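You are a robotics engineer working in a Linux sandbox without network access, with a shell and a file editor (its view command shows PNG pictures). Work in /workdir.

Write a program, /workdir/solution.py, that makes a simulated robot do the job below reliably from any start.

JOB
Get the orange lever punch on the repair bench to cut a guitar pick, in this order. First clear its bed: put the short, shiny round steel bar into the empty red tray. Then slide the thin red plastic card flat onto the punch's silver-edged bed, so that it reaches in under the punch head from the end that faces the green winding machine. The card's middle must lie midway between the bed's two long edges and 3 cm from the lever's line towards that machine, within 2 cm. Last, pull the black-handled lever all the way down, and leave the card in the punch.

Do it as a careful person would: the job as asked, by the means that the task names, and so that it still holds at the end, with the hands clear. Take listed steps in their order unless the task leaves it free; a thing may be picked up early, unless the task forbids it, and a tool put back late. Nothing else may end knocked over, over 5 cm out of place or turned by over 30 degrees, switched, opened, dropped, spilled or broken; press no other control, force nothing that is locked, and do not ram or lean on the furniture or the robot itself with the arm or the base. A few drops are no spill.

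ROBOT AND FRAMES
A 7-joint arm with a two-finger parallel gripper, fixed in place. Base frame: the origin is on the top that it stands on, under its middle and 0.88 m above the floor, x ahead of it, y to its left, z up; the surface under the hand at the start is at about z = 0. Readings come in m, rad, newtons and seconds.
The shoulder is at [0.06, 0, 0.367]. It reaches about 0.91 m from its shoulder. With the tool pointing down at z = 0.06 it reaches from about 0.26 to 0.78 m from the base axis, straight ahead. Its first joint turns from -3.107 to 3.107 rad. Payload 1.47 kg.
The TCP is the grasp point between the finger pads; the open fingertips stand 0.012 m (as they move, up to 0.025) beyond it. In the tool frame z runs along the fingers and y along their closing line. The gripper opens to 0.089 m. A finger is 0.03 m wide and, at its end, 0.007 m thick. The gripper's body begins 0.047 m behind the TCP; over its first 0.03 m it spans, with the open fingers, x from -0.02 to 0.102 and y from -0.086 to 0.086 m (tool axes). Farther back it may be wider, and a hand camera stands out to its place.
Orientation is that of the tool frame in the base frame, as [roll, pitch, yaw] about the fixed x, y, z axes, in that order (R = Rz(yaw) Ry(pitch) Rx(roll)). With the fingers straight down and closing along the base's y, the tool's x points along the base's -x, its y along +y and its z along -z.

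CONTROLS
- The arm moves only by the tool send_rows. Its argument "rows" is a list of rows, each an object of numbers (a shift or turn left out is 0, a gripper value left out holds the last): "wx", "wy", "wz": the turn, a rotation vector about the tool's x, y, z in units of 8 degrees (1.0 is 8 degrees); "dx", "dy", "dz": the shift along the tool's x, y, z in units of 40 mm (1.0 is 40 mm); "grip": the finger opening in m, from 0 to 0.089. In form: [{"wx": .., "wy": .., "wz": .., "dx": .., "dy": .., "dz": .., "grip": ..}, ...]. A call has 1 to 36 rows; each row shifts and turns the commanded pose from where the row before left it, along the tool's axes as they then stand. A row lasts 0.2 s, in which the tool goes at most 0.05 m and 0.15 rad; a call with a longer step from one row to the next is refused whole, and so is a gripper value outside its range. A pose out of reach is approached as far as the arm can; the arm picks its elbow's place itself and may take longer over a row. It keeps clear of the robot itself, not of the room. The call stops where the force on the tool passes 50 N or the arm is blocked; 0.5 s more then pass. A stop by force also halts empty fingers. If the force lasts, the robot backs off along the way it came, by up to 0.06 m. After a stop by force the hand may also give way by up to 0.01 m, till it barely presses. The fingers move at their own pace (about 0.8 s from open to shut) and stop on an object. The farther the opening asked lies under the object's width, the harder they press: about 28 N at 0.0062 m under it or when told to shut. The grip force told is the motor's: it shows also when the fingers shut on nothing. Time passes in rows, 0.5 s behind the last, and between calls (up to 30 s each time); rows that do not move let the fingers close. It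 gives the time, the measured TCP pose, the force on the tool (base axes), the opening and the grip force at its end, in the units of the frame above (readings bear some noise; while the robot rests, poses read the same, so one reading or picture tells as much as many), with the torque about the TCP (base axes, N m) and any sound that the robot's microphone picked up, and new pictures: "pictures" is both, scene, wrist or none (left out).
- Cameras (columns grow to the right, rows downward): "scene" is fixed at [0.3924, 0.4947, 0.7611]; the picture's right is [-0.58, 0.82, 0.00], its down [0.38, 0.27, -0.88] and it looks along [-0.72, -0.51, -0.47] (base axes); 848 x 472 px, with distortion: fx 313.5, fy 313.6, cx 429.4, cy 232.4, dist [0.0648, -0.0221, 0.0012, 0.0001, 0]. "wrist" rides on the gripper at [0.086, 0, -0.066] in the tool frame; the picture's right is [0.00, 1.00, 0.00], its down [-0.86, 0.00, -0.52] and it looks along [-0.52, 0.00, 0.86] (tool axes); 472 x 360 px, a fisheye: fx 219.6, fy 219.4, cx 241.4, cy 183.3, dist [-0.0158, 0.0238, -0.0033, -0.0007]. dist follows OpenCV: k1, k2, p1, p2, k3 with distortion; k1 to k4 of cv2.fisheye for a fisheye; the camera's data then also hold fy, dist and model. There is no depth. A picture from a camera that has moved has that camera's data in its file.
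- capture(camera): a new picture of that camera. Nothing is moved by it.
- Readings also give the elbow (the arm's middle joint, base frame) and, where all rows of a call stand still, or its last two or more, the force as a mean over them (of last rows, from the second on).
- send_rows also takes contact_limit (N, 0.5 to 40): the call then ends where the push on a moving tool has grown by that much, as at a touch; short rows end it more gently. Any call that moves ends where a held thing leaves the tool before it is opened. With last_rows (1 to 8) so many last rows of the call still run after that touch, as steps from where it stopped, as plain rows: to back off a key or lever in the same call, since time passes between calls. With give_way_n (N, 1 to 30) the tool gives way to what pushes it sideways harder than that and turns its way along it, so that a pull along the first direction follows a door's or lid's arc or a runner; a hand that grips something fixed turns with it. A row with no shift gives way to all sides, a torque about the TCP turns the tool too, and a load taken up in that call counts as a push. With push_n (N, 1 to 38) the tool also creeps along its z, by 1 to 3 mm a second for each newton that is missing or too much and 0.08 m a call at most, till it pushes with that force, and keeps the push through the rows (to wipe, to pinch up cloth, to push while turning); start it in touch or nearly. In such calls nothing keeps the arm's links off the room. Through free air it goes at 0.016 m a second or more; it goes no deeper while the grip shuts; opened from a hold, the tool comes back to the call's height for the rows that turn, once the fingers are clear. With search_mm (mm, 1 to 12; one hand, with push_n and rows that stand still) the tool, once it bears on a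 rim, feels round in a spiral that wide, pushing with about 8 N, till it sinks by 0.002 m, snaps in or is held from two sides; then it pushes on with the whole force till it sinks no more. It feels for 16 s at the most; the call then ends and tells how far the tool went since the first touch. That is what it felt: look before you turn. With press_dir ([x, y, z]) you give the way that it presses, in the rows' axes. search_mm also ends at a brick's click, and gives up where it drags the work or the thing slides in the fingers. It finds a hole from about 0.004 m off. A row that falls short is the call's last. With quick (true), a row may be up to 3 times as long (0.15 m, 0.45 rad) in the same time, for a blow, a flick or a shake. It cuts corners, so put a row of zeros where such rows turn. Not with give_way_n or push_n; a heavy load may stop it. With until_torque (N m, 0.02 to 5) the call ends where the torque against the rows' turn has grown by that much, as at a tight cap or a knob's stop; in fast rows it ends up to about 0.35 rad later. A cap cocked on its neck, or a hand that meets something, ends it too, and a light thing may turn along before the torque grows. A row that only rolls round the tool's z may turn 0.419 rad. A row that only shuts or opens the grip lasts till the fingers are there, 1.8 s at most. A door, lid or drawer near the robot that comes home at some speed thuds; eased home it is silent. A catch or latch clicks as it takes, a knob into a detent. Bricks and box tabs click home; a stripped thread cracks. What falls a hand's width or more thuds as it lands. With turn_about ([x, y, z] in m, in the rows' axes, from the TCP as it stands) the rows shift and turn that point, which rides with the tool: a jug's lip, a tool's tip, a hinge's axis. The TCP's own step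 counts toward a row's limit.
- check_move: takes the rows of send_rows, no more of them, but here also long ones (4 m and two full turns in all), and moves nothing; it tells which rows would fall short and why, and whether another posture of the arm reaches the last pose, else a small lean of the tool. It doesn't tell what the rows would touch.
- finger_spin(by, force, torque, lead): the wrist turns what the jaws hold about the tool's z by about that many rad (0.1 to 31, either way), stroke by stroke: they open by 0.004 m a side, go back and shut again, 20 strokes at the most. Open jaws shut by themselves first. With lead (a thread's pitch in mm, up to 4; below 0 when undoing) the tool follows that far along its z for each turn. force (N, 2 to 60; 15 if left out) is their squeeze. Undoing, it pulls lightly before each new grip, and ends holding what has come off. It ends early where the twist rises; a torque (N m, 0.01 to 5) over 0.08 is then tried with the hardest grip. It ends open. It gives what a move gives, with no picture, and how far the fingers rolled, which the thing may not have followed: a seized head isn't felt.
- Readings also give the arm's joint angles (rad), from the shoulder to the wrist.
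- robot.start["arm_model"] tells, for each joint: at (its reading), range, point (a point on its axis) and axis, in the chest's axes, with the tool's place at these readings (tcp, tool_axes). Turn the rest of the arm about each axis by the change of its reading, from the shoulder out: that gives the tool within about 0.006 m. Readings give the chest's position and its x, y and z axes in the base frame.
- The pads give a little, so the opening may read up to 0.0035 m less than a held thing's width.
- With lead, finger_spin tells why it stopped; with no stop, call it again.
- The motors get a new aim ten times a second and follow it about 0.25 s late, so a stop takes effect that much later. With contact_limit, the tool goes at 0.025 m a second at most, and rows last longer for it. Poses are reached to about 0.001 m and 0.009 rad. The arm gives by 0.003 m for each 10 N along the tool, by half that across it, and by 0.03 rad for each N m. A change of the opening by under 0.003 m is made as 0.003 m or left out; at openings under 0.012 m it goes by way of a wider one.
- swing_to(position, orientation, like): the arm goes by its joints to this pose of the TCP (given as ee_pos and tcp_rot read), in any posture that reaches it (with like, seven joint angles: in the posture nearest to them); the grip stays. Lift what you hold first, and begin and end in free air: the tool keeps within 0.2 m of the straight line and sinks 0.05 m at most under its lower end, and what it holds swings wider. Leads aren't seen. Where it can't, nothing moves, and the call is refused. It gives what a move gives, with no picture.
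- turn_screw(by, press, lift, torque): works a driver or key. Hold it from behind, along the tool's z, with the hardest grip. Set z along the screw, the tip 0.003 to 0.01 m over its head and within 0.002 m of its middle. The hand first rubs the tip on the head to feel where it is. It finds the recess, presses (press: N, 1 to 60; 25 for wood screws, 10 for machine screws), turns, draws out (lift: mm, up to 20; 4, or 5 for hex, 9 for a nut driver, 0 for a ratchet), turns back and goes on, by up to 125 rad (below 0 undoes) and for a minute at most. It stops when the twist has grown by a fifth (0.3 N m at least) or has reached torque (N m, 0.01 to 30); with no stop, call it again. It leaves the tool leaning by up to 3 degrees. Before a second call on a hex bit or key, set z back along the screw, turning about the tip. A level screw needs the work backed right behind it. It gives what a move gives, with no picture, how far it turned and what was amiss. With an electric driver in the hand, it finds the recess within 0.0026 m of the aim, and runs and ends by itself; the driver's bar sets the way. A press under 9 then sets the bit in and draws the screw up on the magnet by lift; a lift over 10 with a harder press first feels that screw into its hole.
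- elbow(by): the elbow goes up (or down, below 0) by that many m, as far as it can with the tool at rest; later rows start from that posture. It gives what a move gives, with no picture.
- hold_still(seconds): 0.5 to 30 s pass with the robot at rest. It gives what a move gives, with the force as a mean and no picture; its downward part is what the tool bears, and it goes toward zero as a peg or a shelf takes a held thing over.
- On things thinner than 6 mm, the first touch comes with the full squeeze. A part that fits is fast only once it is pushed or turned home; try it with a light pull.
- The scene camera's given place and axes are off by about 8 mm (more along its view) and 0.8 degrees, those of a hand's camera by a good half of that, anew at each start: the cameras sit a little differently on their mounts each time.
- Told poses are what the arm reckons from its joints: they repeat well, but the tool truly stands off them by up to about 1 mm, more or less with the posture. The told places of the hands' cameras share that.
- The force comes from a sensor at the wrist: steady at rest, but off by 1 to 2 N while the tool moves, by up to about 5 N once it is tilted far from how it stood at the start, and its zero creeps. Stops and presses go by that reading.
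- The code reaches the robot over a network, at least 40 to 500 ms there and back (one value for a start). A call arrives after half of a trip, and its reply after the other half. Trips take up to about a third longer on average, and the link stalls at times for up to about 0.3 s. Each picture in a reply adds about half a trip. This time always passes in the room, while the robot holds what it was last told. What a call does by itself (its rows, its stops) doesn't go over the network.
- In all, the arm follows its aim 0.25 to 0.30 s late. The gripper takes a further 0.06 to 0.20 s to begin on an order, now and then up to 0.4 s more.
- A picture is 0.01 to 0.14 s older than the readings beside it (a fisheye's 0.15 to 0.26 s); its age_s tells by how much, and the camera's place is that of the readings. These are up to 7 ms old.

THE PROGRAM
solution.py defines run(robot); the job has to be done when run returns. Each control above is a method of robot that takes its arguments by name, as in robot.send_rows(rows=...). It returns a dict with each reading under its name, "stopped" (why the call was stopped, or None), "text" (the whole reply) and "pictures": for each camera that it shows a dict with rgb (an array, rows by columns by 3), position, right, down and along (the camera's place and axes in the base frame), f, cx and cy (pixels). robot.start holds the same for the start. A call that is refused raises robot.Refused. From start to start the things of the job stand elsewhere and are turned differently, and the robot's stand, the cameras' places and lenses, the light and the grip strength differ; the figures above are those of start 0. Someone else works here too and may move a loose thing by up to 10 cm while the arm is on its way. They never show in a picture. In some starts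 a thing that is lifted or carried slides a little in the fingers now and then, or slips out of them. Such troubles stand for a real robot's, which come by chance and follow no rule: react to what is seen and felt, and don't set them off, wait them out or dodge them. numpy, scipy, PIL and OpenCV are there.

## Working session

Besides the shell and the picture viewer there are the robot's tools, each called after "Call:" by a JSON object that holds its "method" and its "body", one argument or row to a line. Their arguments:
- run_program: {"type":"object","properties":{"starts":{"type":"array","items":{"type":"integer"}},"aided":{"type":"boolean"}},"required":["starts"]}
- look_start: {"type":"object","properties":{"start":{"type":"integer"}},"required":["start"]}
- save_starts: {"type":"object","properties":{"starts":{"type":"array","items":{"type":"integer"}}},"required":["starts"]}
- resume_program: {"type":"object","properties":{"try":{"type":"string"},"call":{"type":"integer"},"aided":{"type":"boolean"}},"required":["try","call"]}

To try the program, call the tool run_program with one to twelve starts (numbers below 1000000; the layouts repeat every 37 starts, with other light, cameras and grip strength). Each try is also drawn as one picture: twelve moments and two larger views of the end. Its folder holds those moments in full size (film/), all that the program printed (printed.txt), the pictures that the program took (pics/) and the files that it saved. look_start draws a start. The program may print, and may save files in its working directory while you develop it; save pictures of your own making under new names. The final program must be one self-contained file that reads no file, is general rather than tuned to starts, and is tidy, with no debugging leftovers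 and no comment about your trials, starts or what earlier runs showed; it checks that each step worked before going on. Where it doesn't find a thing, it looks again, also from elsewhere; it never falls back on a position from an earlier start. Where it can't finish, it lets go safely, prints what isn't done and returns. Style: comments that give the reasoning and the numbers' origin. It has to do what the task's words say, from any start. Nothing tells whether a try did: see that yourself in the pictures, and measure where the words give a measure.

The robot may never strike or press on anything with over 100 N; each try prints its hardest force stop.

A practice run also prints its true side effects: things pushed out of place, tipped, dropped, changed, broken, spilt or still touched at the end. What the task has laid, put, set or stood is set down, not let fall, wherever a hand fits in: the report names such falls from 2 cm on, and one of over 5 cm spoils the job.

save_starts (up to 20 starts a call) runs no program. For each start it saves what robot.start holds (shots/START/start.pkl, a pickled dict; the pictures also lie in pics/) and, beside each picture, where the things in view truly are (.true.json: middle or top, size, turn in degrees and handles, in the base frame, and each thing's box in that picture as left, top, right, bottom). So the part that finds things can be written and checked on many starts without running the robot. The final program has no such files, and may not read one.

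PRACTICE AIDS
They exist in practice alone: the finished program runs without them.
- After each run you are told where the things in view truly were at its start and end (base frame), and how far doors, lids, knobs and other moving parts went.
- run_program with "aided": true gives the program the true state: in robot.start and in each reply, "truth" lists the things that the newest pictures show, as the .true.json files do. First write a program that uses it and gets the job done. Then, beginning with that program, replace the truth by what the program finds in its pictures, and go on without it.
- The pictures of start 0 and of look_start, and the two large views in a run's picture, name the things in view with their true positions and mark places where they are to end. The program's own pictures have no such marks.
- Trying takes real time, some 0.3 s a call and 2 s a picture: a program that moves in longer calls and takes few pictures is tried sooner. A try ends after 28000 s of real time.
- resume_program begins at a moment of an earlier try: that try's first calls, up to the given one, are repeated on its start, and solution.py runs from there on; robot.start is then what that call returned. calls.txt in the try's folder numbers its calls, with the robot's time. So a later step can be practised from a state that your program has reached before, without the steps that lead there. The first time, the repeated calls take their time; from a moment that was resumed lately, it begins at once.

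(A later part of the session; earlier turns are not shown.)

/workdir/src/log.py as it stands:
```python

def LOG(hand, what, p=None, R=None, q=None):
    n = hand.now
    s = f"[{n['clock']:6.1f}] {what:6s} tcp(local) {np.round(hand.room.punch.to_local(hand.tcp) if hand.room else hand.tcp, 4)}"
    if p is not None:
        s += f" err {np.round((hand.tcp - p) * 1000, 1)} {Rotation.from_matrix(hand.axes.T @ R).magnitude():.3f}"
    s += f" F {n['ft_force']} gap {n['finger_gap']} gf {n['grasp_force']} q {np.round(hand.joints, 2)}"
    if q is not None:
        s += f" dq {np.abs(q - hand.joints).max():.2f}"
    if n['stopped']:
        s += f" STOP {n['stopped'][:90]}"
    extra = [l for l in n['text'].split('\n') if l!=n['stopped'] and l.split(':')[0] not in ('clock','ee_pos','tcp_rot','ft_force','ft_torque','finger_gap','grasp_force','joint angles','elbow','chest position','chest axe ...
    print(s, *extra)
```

```bash
cd /workdir && ls && cat mk.sh && wc -l src/* && cat src/a_geom.py src/c_model.py
```

```text
crop.py
env.py
k1.py
k2.py
kin.py
lib0.py
m1.py
m2.py
m3.py
mk.sh
pics
runs
sheet.py
shots
solution.py
src
start0
tab.py
v
#!/bin/sh
cd /workdir; cat src/a_geom.py src/c_model.py src/log.py src/d_motion.py "$@" > solution.py
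   56 src/a_geom.py
  149 src/c_model.py
  156 src/d_motion.py
   14 src/log.py
   23 src/t0.py
   67 src/t1.py
   97 src/t2.py
  562 total
import cv2
import numpy as np
from scipy.optimize import least_squares
from scipy.sparse.csgraph import dijkstra
from scipy.spatial.transform import Rotation

UP = np.array([0.0, 0.0, 1.0])


class Trouble(Exception):
    """A step that could not be done."""


# ---------------------------------------------------------------- geometry

def unit(v):
    v = np.asarray(v, float)
    return v / np.linalg.norm(v, axis=-1, keepdims=True)


def turn(axis, angle):
    return Rotation.from_rotvec(unit(axis) * angle).as_matrix()


def heading(angle):
    return np.array([np.cos(angle), np.sin(angle), 0.0])


def wrap(angle, period=2 * np.pi):
    return (angle + period / 2) % period - period / 2


def tool_axes(z, y):
    """Tool orientation with the fingers along z, closing as nearly as can be along y."""
    z = unit(z)
    y = unit(y - z * np.dot(y, z))
    return np.column_stack([np.cross(y, z), y, z])


class Place:
    """Where a thing stands: a point on the bench and a turn about the vertical."""

    def __init__(self, x, y, yaw):
        self.origin = np.array([x, y, 0.0])
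        self.yaw = yaw
        self.axes = turn(UP, yaw)

    def to_base(self, local):
        return self.origin + np.asarray(local, float) @ self.axes.T

    def to_local(self, point):
        return (np.asarray(point, float) - self.origin) @ self.axes

    def numbers(self):
        return np.array([self.origin[0], self.origin[1], self.yaw])


# ---------------------------------------------------------------- the robot's shape and the room's

def finger_reach(gap):
    """How far the fingertips stand beyond the TCP. Each finger rides on a 55 mm link,
    which gives the 12 mm (open) to 25 mm of the gripper's data."""
    return np.sqrt(0.055 ** 2 - (gap / 2 - 0.009) ** 2) - 0.030


def hand_balls(gap):
    """The hand as balls (x, y, z, radius) in the tool frame, sized from its pictures."""
    tip, balls = finger_reach(gap), []
    for side in (-1, 1):
        for x in (-0.011, 0.0, 0.011):
            for out, back, r in ((0.0035, 0.004, 0.004), (0.0035, 0.012, 0.004), (0.006, 0.023, 0.006),
                                 (0.008, 0.035, 0.008), (0.014, 0.047, 0.012), (0.031, 0.063, 0.013)):
                balls.append((x, side * (gap / 2 + out), tip - back, r))
        balls.append((0, side * (gap / 4 + 0.031), tip / 2 - 0.076, 0.013))
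        for x in (-0.010, 0.010):
            balls += [(x, side * y, -0.056, 0.012) for y in (0.010, 0.026, 0.041)]
        balls += [(0, side * 0.029, -0.075, 0.027), (0, side * 0.021, -0.100, 0.034),
                  (0, side * 0.012, -0.130, 0.040)]
        balls += [(0.088, side * 0.008, -0.078, 0.022), (-0.045, side * 0.010, -0.108, 0.024)]
    balls += [(0.060, 0, -0.100, 0.016), (0, 0, -0.170, 0.058), (0, 0, -0.210, 0.048), (0, 0, -0.245, 0.050)]
    return np.array(balls)


class Arm:
    """Kinematics from robot.start["arm_model"]; all methods take many postures at once."""

    def __init__(self, start):
        model, chest = start["arm_model"], np.array(start["chest axes"]).T
        self.rest = np.array(model["at"])
        self.low, self.high = np.array(model["range"]).T
        self.points = start["chest position"] + np.array(model["point"]) @ chest.T
        self.axes = unit(np.array(model["axis"]) @ chest.T)
        self.tcp = start["chest position"] + chest @ model["tcp"]
        self.tool = Rotation.from_matrix(chest @ np.array(model["tool_axes"]).T).as_matrix()

    def forward(self, q):
        """TCP, tool axes, and each joint's point and axis."""
        q = np.atleast_2d(q)
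        rot, shift, points, axes = np.tile(np.eye(3), (len(q), 1, 1)), np.zeros((len(q), 3)), [], []
        for point, axis, angle in zip(self.points, self.axes, (q - self.rest).T):
            points.append(rot @ point + shift)
            axes.append(rot @ axis)
            rot = rot @ Rotation.from_rotvec(angle[:, None] * axis).as_matrix()
            shift = points[-1] - rot @ point
        return rot @ self.tcp + shift, rot @ self.tool, np.stack(points, 1), np.stack(axes, 1)

    def solve(self, position, axes, seeds, rounds=40):
        """Damped least squares from each seed: the postures, and which of them reach the pose."""
        q = np.array(np.atleast_2d(seeds), float)
        for _ in range(rounds):
            tcp, tool, points, joint_axes = self.forward(q)
            miss = np.hstack([position - tcp,
                              0.3 * Rotation.from_matrix(axes @ tool.transpose(0, 2, 1)).as_rotvec()])
            reached = np.linalg.norm(miss, axis=1) < 5e-4
            if reached.all():
                break
            jac = np.concatenate([np.cross(joint_axes, tcp[:, None] - points), 0.3 * joint_axes], 2)
            gram = jac.transpose(0, 2, 1) @ jac + 1e-4 * np.eye(6)
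            step = (jac @ np.linalg.solve(gram, miss[..., None]))[..., 0]
            step /= np.maximum(1, np.abs(step).max(1, keepdims=True) / 0.4)
            q = np.clip(q + step, self.low, self.high)
        return q, reached

    def balls(self, q):
        """The links from the upper arm to the wrist as balls: centres and radii."""
        _, _, points, axes = self.forward(q)
        shoulder, elbow, wrist = points[:, 1], points[:, 3], points[:, 5]
        balls = [((shoulder + elbow) / 2, 0.09)]
        for side in (-1, 1):
            balls += [(elbow + side * 0.05 * axes[:, 3], 0.07),
                      (wrist - 0.27 * axes[:, 4] + side * 0.03 * axes[:, 3], 0.06),
                      (wrist - 0.07 * axes[:, 4] + side * 0.035 * axes[:, 5], 0.05),
                      (wrist + side * 0.04 * axes[:, 5], 0.05)]
        balls += [(wrist - back * axes[:, 4], 0.055) for back in (0.13, 0.2)]
        return np.stack([b[0] for b in balls], 1), np.array([b[1] for b in balls])

    def joint_room(self, q):
        return np.minimum(q - self.low, self.high - q).min(-1)


# The punch is bolted to the bench, so it and the furniture are given in the punch's own frame:
# origin on the bench under the bed's middle, x along the bed towards the winder, y towards the
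# handle. Boxes are (x0, x1, y0, y1, z0, z1), measured in rectified pictures.
FURNITURE = {
    "bench": (-0.80, 1.50, -0.16, 0.56, -0.04, 0.0),
    "wall": (-1.50, 1.50, -0.50, -0.16, -0.10, 1.50),
    "window sill": (-0.20, 1.20, -0.30, -0.10, 0.31, 0.355),
    "record shelf": (-1.20, -0.30, -0.16, 0.16, 0.36, 0.40),
    "turntable": (-0.80, -0.33, -0.16, 0.25, -0.10, 0.03),
    "winder foot": (0.165, 0.43, -0.06, 0.08, 0.0, 0.016),
    "winder": (0.26, 0.39, -0.04, 0.06, 0.0, 0.135),
    "winder crank": (0.205, 0.26, -0.005, 0.025, 0.075, 0.152),
    "small things": (0.16, 0.80, 0.16, 0.56, 0.0, 0.035),
    "punch foot": (-0.075, 0.075, -0.14, 0.10, 0.0, 0.016),
    "bed block": (-0.075, 0.075, -0.05, 0.04, 0.0, 0.040),
    "column": (-0.02, 0.02, -0.13, -0.05, 0.0, 0.125),
}
# The raised lever as rods (y0, z0, y1, z1, radius) in the plane x = 0.
LEVER = {
    "lever arm": (-0.11, 0.13, 0.01, 0.13, 0.0125),
    "punch head": (0.008, 0.125, 0.026, 0.091, 0.012),
    "lever rod": (0.01, 0.13, 0.105, 0.172, 0.008),
    "handle": (0.105, 0.172, 0.182, 0.207, 0.015),
}
# The plate that carries the arm, and the camera mast on it, in the base frame.
STAND = {"stand": (-0.14, 0.145, -0.135, 0.20, 0.0, 0.10), "column of the arm": (0.0, 0.12, -0.06, 0.06, 0.1, 0.3)}


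def box_distance(points, box):
    beyond = np.maximum(np.array(box[::2]) - points, points - np.array(box[1::2]))
    return np.linalg.norm(np.maximum(beyond, 0), axis=-1) + np.minimum(beyond.max(-1), 0)


def rod_distance(points, a, b):
    along = np.clip((points - a) @ (b - a) / np.dot(b - a, b - a), 0, 1)
    return np.linalg.norm(points - a - along[..., None] * (b - a), axis=-1)


class Room:
    """Clearance between the robot and what stands around the punch."""

    def __init__(self, punch):
        self.punch = punch
        self.loose = {}   # name: (Place, box)

    def distances(self, centres, radii, skip=()):
        """For each obstacle, the least gap to any of the balls."""
        local, gaps = self.punch.to_local(centres), {}
        for name, box in FURNITURE.items():
            gaps[name] = box_distance(local, box)
        for name, (y0, z0, y1, z1, radius) in LEVER.items():
            gaps[name] = rod_distance(local, np.array([0, y0, z0]), np.array([0, y1, z1])) - radius
        for name, box in STAND.items():
            gaps[name] = box_distance(centres, box)
        for name, (place, box) in self.loose.items():
            gaps[name] = box_distance(place.to_local(centres), box)
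        return {name: (gap - radii).min(-1) for name, gap in gaps.items() if name not in skip}

    def clearance(self, centres, radii, skip=()):
        return np.min(list(self.distances(centres, radii, skip).values()), 0)

    def hand_clearance(self, tcp, axes, balls, skip=()):
        centres = np.asarray(tcp)[..., None, :] + balls[:, :3] @ np.swapaxes(axes, -1, -2)
        return self.clearance(centres, balls[:, 3], skip)
```

```bash
cd /workdir && cat src/d_motion.py src/log.py src/t0.py src/t2.py
```

```text
# ---------------------------------------------------------------- moving

class Hand:
    """Moves the arm: short straight moves by rows, long ones by checked paths of the joints."""

    def __init__(self, robot):
        self.robot = robot
        self.now = robot.start
        self.arm = Arm(robot.start)
        self.room = None
        self.aim = self.tcp, self.axes   # the commanded pose, from which rows start
        self.opening = robot.start["finger_gap"]
        self.load = np.zeros((0, 4))   # balls of the held thing, tool frame
        self.random = np.random.default_rng(0)

    @property
    def tcp(self):
        return np.array(self.now["ee_pos"])

    @property
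    def axes(self):
        return Rotation.from_euler("xyz", self.now["tcp_rot"]).as_matrix()

    @property
    def joints(self):
        return np.array(self.now["joint angles"])

    @property
    def force(self):
        return np.array(self.now["ft_force"])

    def follow(self, poses, speed=0.15, **options):
        """Go through poses (tcp, axes[, opening]) at that speed in m/s. Returns why it stopped, or None."""
        rows, (here, axes) = [], self.aim
        for target, target_axes, *opening in poses:
            spin = Rotation.from_matrix(axes.T @ target_axes).as_rotvec()
            # A row lasts 0.2 s; a radian of turn counts as 0.3 m, the length of the hand.
            count = int(max(np.linalg.norm(target - here), 0.3 * np.linalg.norm(spin)) / (0.2 * speed)) + 1
            if opening:
                self.opening = opening[0]
            for _ in range(count):
                shift = axes.T @ (target - here) / count
                values = [*(shift / 0.04), *(spin / count / np.radians(8)), self.opening]
                rows.append(dict(zip(("dx", "dy", "dz", "wx", "wy", "wz", "grip"), map(float, values))))
                axes = axes @ Rotation.from_rotvec(spin / count).as_matrix()
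            here = target
        for first in range(0, len(rows), 36):
            self.now = self.robot.send_rows(rows=rows[first:first + 36], **options)
            LOG(self, 'follow', here, axes)
            if self.now["stopped"]:
                self.aim = self.tcp, self.axes
                return self.now["stopped"]
        self.aim = here, axes
        return None

    def grip(self, opening):
        self.opening = opening
        self.now = self.robot.send_rows(rows=[{"grip": float(opening)}])
        LOG(self, 'grip')

    def look(self):
        return self.robot.capture(camera="wrist")["pictures"]["wrist"]

    def balls(self, opening=None):
        return np.vstack([hand_balls(self.now["finger_gap"] if opening is None else opening), self.load])

    def arm_clearance(self, q):
        return self.room.clearance(*self.arm.balls(q), skip=("column of the arm",))

    def clearance(self, q):
        tcp, axes, _, _ = self.arm.forward(q)
        return np.minimum(self.arm_clearance(q), self.room.hand_clearance(tcp, axes, self.balls()))

    def posture(self, poses, count=48):
        """The posture for the first pose from which the others follow best, and its cost (inf if none).
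        Elbow-up seeds facing the pose keep the arm in one family of postures through the job."""
        target = poses[0][0] - self.arm.points[0]
        seeds = self.random.uniform([-1.0, -0.2, -1.2, 1.6, -1.2, 0.9, -2.8], [1.0, 1.1, 1.2, 2.5, 1.2, 1.8, 2.8],
                                    (count, 7))
        seeds[:, 0] += np.arctan2(target[1], target[0]) - 0.5 * seeds[:, 2]
        seeds[0] = self.joints
        q, first, cost = seeds, None, np.zeros(count)
        for target, axes, *_ in poses:
            q, reached = self.arm.solve(target, axes, q)
            first = q if first is None else first
            gap, room = self.arm_clearance(q), self.arm.joint_room(q)
            trouble = 60 * np.maximum(0, 0.05 - gap) + 8 * np.maximum(0, 0.45 - room) + 0.4 * q[:, 2] ** 2
            cost = np.maximum(cost, np.where(reached & (gap > 0.005) & (room > 0.08), trouble, np.inf))
        cost = cost + 0.15 * np.linalg.norm(first - self.joints, axis=1)
        return first[np.argmin(cost)], cost.min()

    def route(self, goal):
        """Corners of a path of the joints to the goal that keeps clear of the room."""
        start = self.joints
        ends = self.clearance(np.array([start, goal]))

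        def shortfall(a, b):
            q = a + np.linspace(0, 1, int(np.abs(b - a).max() / 0.05) + 2)[:, None] * (b - a)
            # 35 mm is asked for, but near the ends only what the ends themselves have.
            wanted = np.minimum(0.035, np.minimum(ends[0] - 0.002 + 0.03 * np.abs(q - start).max(1),
                                                  ends[1] - 0.002 + 0.03 * np.abs(q - goal).max(1)))
            return (wanted - self.clearance(q)).max()

        if shortfall(start, goal) <= 0:
            return [goal]
        # A roadmap of postures that hold the hand above or beside the direct way, turned much as on
        # it. Edges are checked only when a shortest path wants them.
        for spread in (0.04, 0.08, 0.12):
            nodes = start + np.clip(self.random.uniform(-0.4, 1.4, (300, 1)), 0, 1) * (goal - start)
            tcp, axes, _, _ = self.arm.forward(nodes)
            tcp += self.random.normal(0, spread, tcp.shape) + self.random.uniform(0, 0.3, (len(tcp), 1)) * UP
            axes = Rotation.from_rotvec(self.random.normal(0, 3 * spread - 0.1, tcp.shape)).as_matrix() @ axes
            nodes, _ = self.arm.solve(tcp, axes, nodes, rounds=8)
            nodes = nodes[(self.arm.joint_room(nodes) > 0.1) & (self.clearance(nodes) > 0.04)]
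            nodes = np.vstack([start, goal, nodes[:120]])
            length = np.linalg.norm((nodes[:, None] - nodes) * [1, 1, 1, 1, 0.7, 0.7, 0.4], axis=2) ** 1.2 + 0.15
            checked = set()
            while len(checked) < 600:
                _, before = dijkstra(length, indices=0, return_predecessors=True)
                path = [1]
                while before[path[0]] >= 0:
                    path.insert(0, before[path[0]])
                if path[0] != 0:
                    break
                for a, b in zip(path, path[1:]):
                    if (a, b) not in checked:
                        checked.add((a, b))
                        if shortfall(nodes[a], nodes[b]) > 0:
                            length[a, b] = length[b, a] = 0
                            break
                else:
                    return list(nodes[path[1:]])
        raise Trouble("no clear way for the arm")

    def travel(self, poses):
        """Go to the first pose, in a posture that suits the poses after it. Returns why it stopped, or None."""
        goal, cost = self.posture(poses)
        if not np.isfinite(cost):
            raise Trouble("a pose is out of reach")
        for corner in self.route(goal):
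            start = self.joints
            # Short swings, so that the arm's own path is the one that was checked.
            hops = int(np.abs((corner - start)[:6]).max() / 0.7) + 1
            for share in np.arange(1, hops + 1) / hops:
                q = start + share * (corner - start)
                tcp, axes, _, _ = self.arm.forward(q)
                self.now = self.robot.swing_to(position=tcp[0].tolist(), like=q.tolist(),
                                               orientation=Rotation.from_matrix(axes[0]).as_euler("xyz").tolist())
                LOG(self, 'swing', tcp[0], axes[0], q)
                if self.now["stopped"]:
                    self.aim = self.tcp, self.axes
                    return self.now["stopped"]
                self.aim = tcp[0], axes[0]
        return None


def LOG(hand, what, p=None, R=None, q=None):
    n = hand.now
    s = f"[{n['clock']:6.1f}] {what:6s} tcp(local) {np.round(hand.room.punch.to_local(hand.tcp) if hand.room else hand.tcp, 4)}"
    if p is not None:
        s += f" err {np.round((hand.tcp - p) * 1000, 1)} {Rotation.from_matrix(hand.axes.T @ R).magnitude():.3f}"
    s += f" F {n['ft_force']} gap {n['finger_gap']} gf {n['grasp_force']} q {np.round(hand.joints, 2)}"
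    if q is not None:
        s += f" dq {np.abs(q - hand.joints).max():.2f}"
    if n['stopped']:
        s += f" STOP {n['stopped'][:90]}"
    extra = [l for l in n['text'].split('\n') if l!=n['stopped'] and l.split(':')[0] not in ('clock','ee_pos','tcp_rot','ft_force','ft_torque','finger_gap','grasp_force','joint angles','elbow','chest position','chest axes','mean force',"joints allow a turn about the tool's z of")]
    print(s, *extra)

TRUE = {}; OLD = {}
def note(hand, pics='both'):
    r = hand.robot.send_rows(rows=[{}], pictures=pics); hand.now = r
    for t in r.get('truth', []):
        TRUE[t['name']] = t
        if t['name'] in ('steel tone bar', 'celluloid blank', 'guitar polish tin', 'reject tray'):
            if t != OLD.get(t['name']): print('    truth', t['name'], np.round(hand.room.punch.to_local(t['centre']), 3), t.get('yaw'), 'tilt', t.get('tilt'), t.get('foot_top_z'))
        if t['name'] == 'pick punch lever' and t != OLD.get(t['name']): print('    truth lever', t['now'])
        OLD[t['name']] = t

def lip_pose(lip, ahead, slope, gap, side):
    z = ahead * np.cos(slope) - UP * np.sin(slope)
    axes = tool_axes(z, side * UP)
    return lip + side * axes[:, 1] * gap / 2 - z * finger_reach(gap), axes, gap

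def setup(robot):
    hand = Hand(robot)
    for t in robot.start['truth']: TRUE[t['name']] = t
    yaw = np.radians(TRUE['pick punch bed']['yaw'] + 180)
    o = np.array(TRUE['pick punch bed']['top']) - 0.026 * heading(yaw)
    P = Place(o[0], o[1], yaw); room = hand.room = Room(P)
    U, V = P.axes[:, 0], P.axes[:, 1]
    return hand, P, U, V
def run(robot):
    hand, P, U, V = setup(robot)
    hand.grip(0.04)
    hand.travel([(P.to_base([0.09, 0.0, 0.2]), tool_axes(-UP, -V))])
    note(hand)
    c = np.array(TRUE['steel tone bar']['centre']); d = heading(np.radians(TRUE['steel tone bar']['yaw']))
    d = d if d @ U > 0 else -d
    z = unit(-UP - 0.25 * d); R = tool_axes(z, np.cross(d, UP))
    tip = c + 0.006 * d; tip[2] = 0.045
    p = tip - z * finger_reach(0.02)
    hand.follow([(p - 0.06 * z, R)])
    hand.follow([(p, R)], 0.06)
    hand.grip(0.0)
    hand.follow([(p + 0.01 * UP, R), (p + 0.01 * UP + 0.04 * U, R)], 0.08)
    note(hand)
    t = np.array(TRUE['reject tray']['centre']); t[2] = 0.015
    q = t + p - c
    hand.follow([(p + 0.01 * UP + 0.07 * U + 0.1 * V, R), (q + 0.04 * UP, R)])
    note(hand)
    hand.follow([(q + 0.012 * UP, R)], 0.1)
    hand.follow([(q - 0.01 * UP, R)], 0.025, contact_limit=3)
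    hand.grip(0.035)
    hand.follow([(q + 0.12 * UP, R)])
    note(hand)

    hand.grip(0.022)
    card = P.to_base([-0.14, 0.24, 0])
    S = 1
    lip = lambda back, z, slope, gap: lip_pose(card - back * V + z * UP, V, np.radians(slope), gap, S)
    hand.travel([lip(0.0, 0.08, 42, 0.022), lip(0.06, 0.01, 33, 0.022)])
    hand.follow([lip(-0.016, 0.035, 42, 0.022)], 0.08)
    hand.follow([lip(-0.016, 0.02, 42, 0.022)], 0.015, contact_limit=2)
    p, R = hand.aim
    hand.follow([(p, R), (p, R), (p - 0.022 * V, R)], 0.015, push_n=2.5, press_dir=(R.T @ -UP).tolist())
    hand.aim = hand.tcp, hand.axes
    hand.follow([lip(0.007, 0.045, 40, 0.022), lip(0.075, 0.04, 33, 0.022)], 0.08)
    note(hand)
    card = np.array(TRUE['celluloid blank']['centre']); card[2] = 0
    hand.follow([lip(0.055, 0.015, 33, 0.022)], 0.06)
    hand.follow([lip(0.055, 0.0, 33, 0.022)], 0.015, contact_limit=2)
    hand.follow([lip(0.055, 0.009, 33, 0.022), lip(0.023, 0.009, 33, 0.022)], 0.03)
    note(hand)
    a, b = lip(0.021, 0.020, 27, 0.022), lip(0.019, 0.030, 19, 0.022)
    hand.follow([(a[0], a[1], 0.0), (b[0], b[1], 0.0), (b[0], b[1], 0.0)], 0.1)
    hand.grip(0.0)
    note(hand)
    hand.follow([lip(0.02, 0.06, 19, 0.0)], 0.05)
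    note(hand)
    lay = lambda u, z, slope, gap: lip_pose(P.to_base([u, 0, z]), -U, np.radians(slope), gap, S)
    hand.load = np.array([(x, 0, z, 0.012) for x in (-0.018, 0.018) for z in (0.03, 0.055, 0.08)])
    hand.travel([lay(0.09, 0.13, 50, 0.0), lay(0.07, 0.05, 58, 0.02)])
    note(hand)
    # far edge onto the bed
    hand.follow([lay(0.06, 0.105, 50, 0.0)], 0.06)
    hand.follow([lay(0.06, 0.08, 50, 0.0)], 0.01, contact_limit=1.5)
    note(hand)
    tip = P.to_local(hand.tcp + hand.axes[:, 2] * finger_reach(0))
    free = (tip[2] - 0.04) / np.sin(np.radians(50)); print('free length', free)
    far = -0.015
    def arc(tilt, slope, gap, extra=0.0):
        # lower lip under a card that leans from its far edge by tilt
        depth = 0.086 - free + extra
        edge = np.array([far + 0.086 * np.cos(np.radians(tilt)), 0.04 + 0.086 * np.sin(np.radians(tilt))])
        l = edge - depth * np.array([np.cos(np.radians(slope)), np.sin(np.radians(slope))])
        return lay(l[0], l[1], slope, gap)
    hand.follow([arc(50, 50, 0.0)], 0.03)
    note(hand)
    hand.follow([arc(50, 50, 0.02)], 0.05)
    hand.grip(0.02)
    note(hand)
    hand.follow([arc(40, 53, 0.02), arc(30, 56, 0.02), arc(16, 58, 0.02)], 0.04)
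    note(hand)
    tip = P.to_local(hand.aim[0] + hand.axes[:, 2] * finger_reach(0.02) - hand.axes[:, 1] * 0.01)
    hand.follow([lay(tip[0], 0.049, 58, 0.02), lay(0.085, 0.049, 62, 0.02)], 0.03)
    note(hand)
    hand.follow([lay(0.095, 0.10, 62, 0.02)], 0.1)
    hand.load = hand.load[:0]
    hand.travel([(P.to_base([0.08, 0.0, 0.15]), tool_axes(-UP, -V))])
    note(hand)
    # lever
    hand.grip(0.06)
    pivot = P.to_base([0, -0.09, 0.13])
    def lever(deg, out=0.0):
        T = turn(-U, np.radians(deg)); z0 = turn(U, np.radians(24.6)) @ -UP
        return pivot + T @ (P.to_base([0, 0.145, 0.19]) - pivot - out * z0), T @ tool_axes(z0, -U)
    hand.travel([lever(0, 0.08), lever(0), lever(27)])
    note(hand)
    hand.follow([lever(0, -0.005)], 0.08)
    hand.grip(0.0)
    for deg in (3, 6, 10, 14, 18, 21, 23, 25, 26, 27, 28, 29):
        why = hand.follow([lever(deg, -0.005)], 0.04)
        note(hand, 'wrist')
        if why or hand.force[2] > 38: break
    hand.grip(0.06)
    note(hand)
    hand.follow([lever(27, 0.15)], 0.08)
    note(hand)
```

```bash
cd /workdir && cat lib0.py env.py k2.py; cat runs/008_start5/printed.txt | head -80
```

```text
import numpy as np, cv2, pickle, json
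from scipy.spatial.transform import Rotation as Rot
def rpy(r): return Rot.from_euler('xyz', r).as_matrix()
def unit(v): v=np.asarray(v,float); return v/np.linalg.norm(v)
def frame(z, y):
    z=unit(z); y=np.asarray(y,float); y=unit(y-z*(y@z)); return np.column_stack([np.cross(y,z),y,z])
def pose(r): return np.array(r['ee_pos']), rpy(r['tcp_rot'])
def rows_to(p0,R0,p1,R1,step=0.04,turn=0.12,grip=None):
    w=Rot.from_matrix(R0.T@R1).as_rotvec()
    n=max(1,int(np.ceil(max(np.linalg.norm(p1-p0)/step,np.linalg.norm(w)/turn))))
    rows=[];R=R0
    for i in range(n):
        d=R.T@(p1-p0)/n/0.04; ww=w/n/np.radians(8)
        r=dict(dx=d[0],dy=d[1],dz=d[2],wx=ww[0],wy=ww[1],wz=ww[2])
        r={k:float(v) for k,v in r.items()}
        if grip is not None: r['grip']=float(grip)
        rows.append(r); R=R@Rot.from_rotvec(w/n).as_matrix()
    return rows
class A:
    def __init__(s,robot): s.r=robot; s.last=robot.start
    def go(s,p,R,step=0.04,turn=0.12,grip=None,**k):
        rows=rows_to(*pose(s.last),np.array(p,float),R,step,turn,grip)
        for i in range(0,len(rows),36):
            s.last=s.r.send_rows(rows=rows[i:i+36],**k)
            if s.last['stopped']: print('STOP',s.last['stopped']); break
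        q,Q=pose(s.last)
        print('go err',np.round(q-p,4),round(Rot.from_matrix(Q.T@R).magnitude(),4),s.last['joint angles'],s.last['ft_force'],s.last['finger_gap'])
        return s.last
def project(cam,P):
    P=np.atleast_2d(P)-np.array(cam['position'])
    c=np.stack([P@np.array(cam[k]) for k in('right','down','along')],-1)
    d=cam['dist']
    if cam['model']=='fisheye':
        r=np.hypot(c[...,0],c[...,1])+1e-12; t=np.arctan2(r,c[...,2])
        td=t*(1+d[0]*t**2+d[1]*t**4+d[2]*t**6+d[3]*t**8)
        x,y=c[...,0]/r*td,c[...,1]/r*td
    else:
        a,b=c[...,0]/c[...,2],c[...,1]/c[...,2]; r2=a*a+b*b
        k=1+d[0]*r2+d[1]*r2**2+d[4]*r2**3
        x=a*k+2*d[2]*a*b+d[3]*(r2+2*a*a); y=b*k+d[2]*(r2+2*b*b)+2*d[3]*a*b
    return np.stack([cam['f']*x+cam['cx'],cam['fy']*y+cam['cy']],-1)
def rays(cam,uv):
    uv=np.atleast_2d(np.asarray(uv,float)); d=cam['dist']
    x=(uv[:,0]-cam['cx'])/cam['f']; y=(uv[:,1]-cam['cy'])/cam['fy']
    if cam['model']=='fisheye':
        td=np.hypot(x,y)+1e-12; t=td.copy()
        for _ in range(10): t=td/(1+d[0]*t**2+d[1]*t**4+d[2]*t**6+d[3]*t**8)
        c=np.stack([x/td*np.sin(t),y/td*np.sin(t),np.cos(t)],-1)
    else:
        q=cv2.undistortPoints(np.stack([x,y],-1)[:,None],np.eye(3),np.array(d,float))[:,0]
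        c=np.c_[q,np.ones(len(q))]; c/=np.linalg.norm(c,axis=1)[:,None]
    return c@np.array([cam['right'],cam['down'],cam['along']])
def onplane(cam,uv,z):
    r=rays(cam,uv); o=np.array(cam['position']); return o+r*((z-o[2])/r[:,2])[:,None]
def loadpic(path):
    c=json.load(open(path[:-4]+'.json')); c['rgb']=cv2.imread(path)[:,:,::-1].copy(); return c
def ortho(cam,z,x0,x1,y0,y1,res):
    X,Y=np.meshgrid(np.arange(x0,x1,res),np.arange(y1,y0,-res))
    uv=project(cam,np.stack([X,Y,np.full_like(X,z)],-1).reshape(-1,3)).reshape(*X.shape,2).astype(np.float32)
    return cv2.remap(cam['rgb'],uv[...,0],uv[...,1],cv2.INTER_CUBIC)
from lib0 import *
def truth(i):
    T={}
    for c in ('scene','wrist'):
        for t in json.load(open(f'shots/{i%37}/pics/000_{c}.true.json'))['things']: T[t['name']]=t
    return T
def pframe(i):
    T=truth(i); yaw=np.radians(T['pick punch bed']['yaw']+180); R=Rot.from_euler('z',yaw).as_matrix()
    o=np.array(T['pick punch bed']['top'])-R@[0.026,0,0.04]
    return o,R
BOX=dict(
 plate=(-.075,.075,-.14,.10,0,.01), block=(-.075,.075,-.05,.04,0,.04), column=(-.02,.02,-.11,-.05,0,.125),
 wbase=(.16,.36,-.05,.07,0,.01), wbody=(.26,.35,-.03,.05,0,.125), crank=(.21,.26,0,.02,.08,.15),
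 wall=(-.9,1.2,-.3,-.145,0,.28), sill=(-.25,1.0,-.3,-.08,.28,.31), shelf=(-1.2,-.31,-.145,.17,.365,.39),
 bench=(-.30,1.5,-.145,.49,-.04,0), )
def wire(im,cam,b,o,R,col,sc):
    c=np.array([[x,y,z] for x in b[:2] for y in b[2:4] for z in b[4:]])
    for i in range(8):
        for j in range(i):
            if bin(i^j).count('1')==1:
                P=o+(c[i]+np.linspace(0,1,40)[:,None]*(c[j]-c[i]))@R.T
                d=P-cam['position']; ok=d@np.array(cam['along'])/np.linalg.norm(d,axis=1)>(0.2 if cam['model']=='fisheye' else 0.52)
                uv=(project(cam,P)+0.5)*sc-0.5
                for k in range(39):
                    if ok[k] and ok[k+1]: cv2.line(im,tuple(np.round(uv[k]*8).astype(int)),tuple(np.round(uv[k+1]*8).astype(int)),col,1,cv2.LINE_AA,3)
def over(cam,i,sc=2,boxes=None):
    im=cv2.resize(cam['rgb'][:,:,::-1],None,fx=sc,fy=sc,interpolation=cv2.INTER_CUBIC); o,R=pframe(i)
    for k,b in (boxes or BOX).items(): wire(im,cam,b,o,R,(0,255,255),sc)
    return im
def st(i): return pickle.load(open(f'shots/{i}/start.pkl','rb'))
def tri(obs):
    A=np.zeros((3,3));b=np.zeros(3);L=[]
    for cam,i,uv in obs:
        o,R=pframe(i); d=R.T@rays(cam,uv)[0]; p=R.T@(np.array(cam['position'])-o); M=np.eye(3)-np.outer(d,d); A+=M;b+=M@p;L.append((M,p))
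    x=np.linalg.solve(A,b); return np.round(x,4),[round(np.linalg.norm(M@(x-p)),4) for M,p in L]
if __name__=='__main__':
    T=[over(st(i)['pictures']['scene'],i,1.1) for i in (4,11,5,1)]
    cv2.imwrite('v/a.png',np.vstack([np.hstack(T[:2]),np.hstack(T[2:])]))
    d='runs/004_start4/pics/'
    T=[over(loadpic(d+f'{n}_wrist.png'),4,2) for n in ('006','015','004','001')]
    cv2.imwrite('v/b.png',np.vstack([np.hstack(T[:2]),np.hstack(T[2:])]))
exec(open('solution.py').read())
from env import st,pframe
import time
class Fake:
    def __init__(s,i): s.start=st(i)
i=4; hand=Hand(Fake(i)); o,Rp=pframe(i); P=Place(o[0],o[1],np.arctan2(Rp[1,0],Rp[0,0])); room=hand.room=Room(P); U,V=P.axes[:,0],P.axes[:,1]
hand.now=dict(hand.now); hand.now['joint angles']=[-1.38,0.93,-0.12,1.81,0.14,1.66,1.53]; hand.now['finger_gap']=0.001
lay = lambda u, z, slope, gap: lip_pose(P.to_base([u, 0, z]), -U, np.radians(slope), gap, 1)
hand.load = np.array([(x, 0, z, 0.012) for x in (-0.018, 0.018) for z in (0.03, 0.055, 0.08)])
g,c=hand.posture([lay(0.09, 0.13, 48, 0.0), lay(0.07, 0.05, 58, 0.02)]); print(g,c)
for q in (hand.joints,g):
    t,R,_,_=hand.arm.forward(q); b=hand.balls()
    print(sorted([(round(float(v),3),k) for k,v in room.distances(t[0]+b[:,:3]@R[0].T,b[:,3]).items()])[:4])
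    print(sorted([(round(float(v[0]),3),k) for k,v in room.distances(*hand.arm.balls(q)).items()])[:4])
start=hand.joints
for spread in (.25,.4,.6):
    nodes = start + np.clip(hand.random.uniform(-0.3, 1.3, (500, 1)), 0, 1) * (g - start)
    nodes += hand.random.normal(0, spread, nodes.shape) * [1, 1, 0.5, 1, 0.5, 1, 0.5]
    print(((hand.arm.joint_room(nodes) > 0.1) & (hand.clearance(nodes) > 0.06)).sum())
t=time.time()
try: print(hand.route(g))
except Exception as e: print(e)
print(time.time()-t)
[   1.4] grip   tcp(local) [0.193  0.1189 0.4676] F [0.0, 0.0, 0.0] gap 0.04 gf 0.1 q [-0.71 -0.18 -0.14  1.83 -0.02  1.49  2.3 ]
[   4.9] swing  tcp(local) [0.1901 0.0511 0.2636] err [ 0.   0.1 -0.3] 0.005 F [0.1, 0.1, 0.1] gap 0.04 gf 0.0 q [-0.88  0.08 -0.08  2.13 -0.    0.92  0.12] dq 0.04
[   7.3] swing  tcp(local) [0.0895 0.     0.2001] err [-0.5 -0.   0.1] 0.005 F [0.0, 0.1, -0.2] gap 0.04 gf 0.0 q [-1.08  0.19 -0.13  2.2   0.04  0.75 -1.23] dq 0.04
    truth steel tone bar [ 0.032 -0.006  0.05 ] -14.0 tilt 0 [0.04, 0.06]
    truth reject tray [0.057 0.282 0.015] 164.0 tilt 0 [0.0, 0.03]
    truth celluloid blank [-0.14   0.24   0.022] -90.0 tilt 0 [0.021, 0.022]
    truth lever -0.0
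    truth guitar polish tin [-0.14   0.24   0.011] -90.0 tilt 0 [0.0, 0.021]
[   9.9] follow tcp(local) [ 0.0584 -0.0129  0.1279] err [ 0.6 -0.5  0.4] 0.004 F [-0.2, 0.0, 0.0] gap 0.04 gf 0.0 q [-0.98  0.44 -0.23  2.09 -0.15  0.78 -0.84]
[  11.6] follow tcp(local) [ 0.0436 -0.0089  0.0697] err [-0.1  0.   0.5] 0.002 F [-0.2, 0.2, 1.3] gap 0.04 gf 0.3 q [-1.01  0.56 -0.23  2.12 -0.14  0.62 -0.84]
[  13.1] grip   tcp(local) [ 0.0434 -0.0087  0.0689] F [-0.2, 0.2, -0.1] gap 0.0 gf 21.9 q [-1.01  0.56 -0.23  2.12 -0.14  0.62 -0.84]
[  14.6] follow tcp(local) [ 0.0842 -0.0097  0.0797] err [ 0.5 -0.8  0.5] 0.002 F [-0.3, 0.2, -0.2] gap 0.0 gf 21.9 q [-0.95  0.57 -0.21  2.05 -0.13  0.69 -0.79]
    truth steel tone bar [-0.034  0.007  0.05 ] -9.0 tilt 0 [0.04, 0.06]
[  18.6] follow tcp(local) [0.0689 0.2797 0.0744] err [0.2 0.6 0.2] 0.002 F [-0.2, 0.3, -0.4] gap 0.0 gf 21.9 q [-0.59  0.05 -0.19  2.93 -0.31  0.39 -0.23]
[  20.8] follow tcp(local) [0.0691 0.2788 0.0455] err [ 0.4 -0.3 -0.7] 0.004 F [0.1, 0.1, -0.1] gap 0.0 gf 22.2 q [-0.58  0.21 -0.2   2.9  -0.33  0.26 -0.21]
[  22.5] follow tcp(local) [0.0685 0.2793 0.0312] err [-0.2  0.2  7. ] 0.004 F [-0.2, 0.2, 0.1] gap 0.0 gf 21.9 q [-0.62  0.29 -0.18  2.88 -0.39  0.2  -0.15] STOP stopped in row 5: the force on the tool changed by as much as was asked; the commanded pos
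[  24.0] grip   tcp(local) [0.0692 0.2788 0.0312] F [-0.1, 0.3, 0.8] gap 0.0348 gf 0.0 q [-0.62  0.29 -0.18  2.88 -0.39  0.2  -0.16]
[  25.9] follow tcp(local) [0.069  0.2793 0.1548] err [0.3 0.2 0.6] 0.008 F [-0.3, 0.3, -0.2] gap 0.0348 gf 0.1 q [-0.62 -0.35 -0.12  2.92 -0.22  0.79 -0.33]
    truth reject tray [0.06  0.292 0.015] 164.0 tilt 0 [0.0, 0.03]
[  28.1] grip   tcp(local) [0.0691 0.2791 0.1546] F [-0.3, 0.2, -0.1] gap 0.0221 gf 0.1 q [-0.62 -0.34 -0.12  2.92 -0.22  0.79 -0.33]
[  30.3] swing  tcp(local) [0.0654 0.269  0.195 ] err [0.2 0.  0.2] 0.005 F [-0.5, 0.4, -0.3] gap 0.0221 gf 0.1 q [-0.79 -0.3  -0.05  2.74 -0.05  1.08  0.2 ] dq 0.01
[  31.7] swing  tcp(local) [0.0506 0.2118 0.2769] err [-0.  -0.   0.1] 0.005 F [-0.3, 0.7, -0.4] gap 0.0221 gf 0.0 q [-0.88 -0.24 -0.1   2.42 -0.1   1.44  0.4 ] dq 0.05
[  33.9] swing  tcp(local) [-0.0463  0.1368  0.3053] err [ 0.7  0.3 -0.2] 0.003 F [-0.5, 0.7, -0.3] gap 0.0221 gf 0.1 q [-1.07 -0.04 -0.27  2.15 -0.15  1.61  0.74] dq 0.15
[  35.6] swing  tcp(local) [-0.1394  0.2297  0.105 ] err [0.6 0.9 0.1] 0.002 F [-0.2, 1.5, 0.1] gap 0.0221 gf 0.0 q [-1.55  0.38 -0.17  2.42 -0.07  1.18  1.46] dq 0.05
[  37.7] follow tcp(local) [-0.1396  0.2443  0.0601] err [ 0.4 -0.5  0.2] 0.002 F [-0.4, 1.0, 0.0] gap 0.0221 gf 0.0 q [-1.55  0.5  -0.18  2.44 -0.05  1.04  1.44]
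[  39.4] follow tcp(local) [-0.14    0.244   0.0525] err [-0.  -0.8  7.6] 0.002 F [-0.5, 0.8, 1.0] gap 0.0216 gf 0.0 q [-1.55  0.53 -0.18  2.43 -0.04  1.02  1.44] STOP stopped in row 5: the force on the tool changed by as much as was asked; the commanded pos
[  42.1] follow tcp(local) [-0.14    0.2226  0.0516] err [ 0.   0.6 -0.9] 0.002 F [-0.3, 1.3, 1.9] gap 0.0216 gf 0.1 q [-1.54  0.57 -0.17  2.35 -0.03  1.07  1.44]
[  44.2] follow tcp(local) [-0.1401  0.1506  0.0625] err [-0.1  0.5 -0.3] 0.006 F [-0.6, 1.1, 0.0] gap 0.0221 gf 0.1 q [-1.53  0.78 -0.17  1.93 -0.    1.42  1.43]
    truth celluloid blank [-0.14   0.219  0.022] -90.0 tilt 0 [0.021, 0.022]
[  46.6] follow tcp(local) [-0.1403  0.1499  0.0377] err [-0.3  0.8 -0.1] 0.008 F [-0.5, 1.2, 0.2] gap 0.0221 gf 0.0 q [-1.55  0.85 -0.15  1.9  -0.    1.38  1.44]
[  48.2] follow tcp(local) [-0.1401  0.1494  0.0304] err [-0.1  0.3  7.6] 0.008 F [-0.5, 1.2, 1.3] gap 0.0216 gf 0.1 q [-1.55  0.87 -0.15  1.89  0.    1.37  1.44] STOP stopped in row 5: the force on the tool changed by as much as was asked; the commanded pos
[  50.4] follow tcp(local) [-0.1399  0.181   0.0318] err [ 0.1 -0.1 -0. ] 0.003 F [-0.7, 0.9, 0.1] gap 0.0221 gf 0.0 q [-1.54  0.82 -0.16  2.02  0.    1.3   1.43]
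[  53.3] follow tcp(local) [-0.14    0.1801  0.0489] err [0.  0.1 0.4] 0.007 F [-0.7, 1.0, 1.3] gap 0.0012 gf 23.9 q [-1.54  0.99 -0.16  1.78 -0.01  1.62  1.42]
[  54.2] grip   tcp(local) [-0.14    0.1801  0.0489] F [-0.7, 0.9, 1.4] gap 0.0012 gf 23.0 q [-1.54  0.99 -0.16  1.78 -0.01  1.62  1.42]
    truth celluloid blank [-0.14   0.222  0.035] -90.0 tilt 18 [0.021, 0.049]
    truth guitar polish tin [-0.14   0.239  0.011] -90.0 tilt 0 [0.0, 0.021]
[  56.4] follow tcp(local) [-0.1404  0.1763  0.0675] err [-0.4  0.2 -0.4] 0.006 F [-0.5, 1.0, -0.1] gap 0.0012 gf 23.3 q [-1.53  0.94 -0.18  1.79 -0.01  1.65  1.42]
    truth celluloid blank [-0.141  0.218  0.053] -90.0 tilt 19 [0.039, 0.068]
Traceback (most recent call last):
  File "solution.py", line 449, in run
    hand.travel([lay(0.09, 0.13, 50, 0.0), lay(0.07, 0.05, 58, 0.02)])
    ~~~~~~~~~~~^^^^^^^^^^^^^^^^^^^^^^^^^^^^^^^^^^^^^^^^^^^^^^^^^^^^^^^
  File "solution.py", line 360, in travel
    for corner in self.route(goal):
                  ~~~~~~~~~~^^^^^^
  File "solution.py", line 353, in route
    raise Trouble("no clear way for the arm")
<run_path>.Trouble: no clear way for the arm
```

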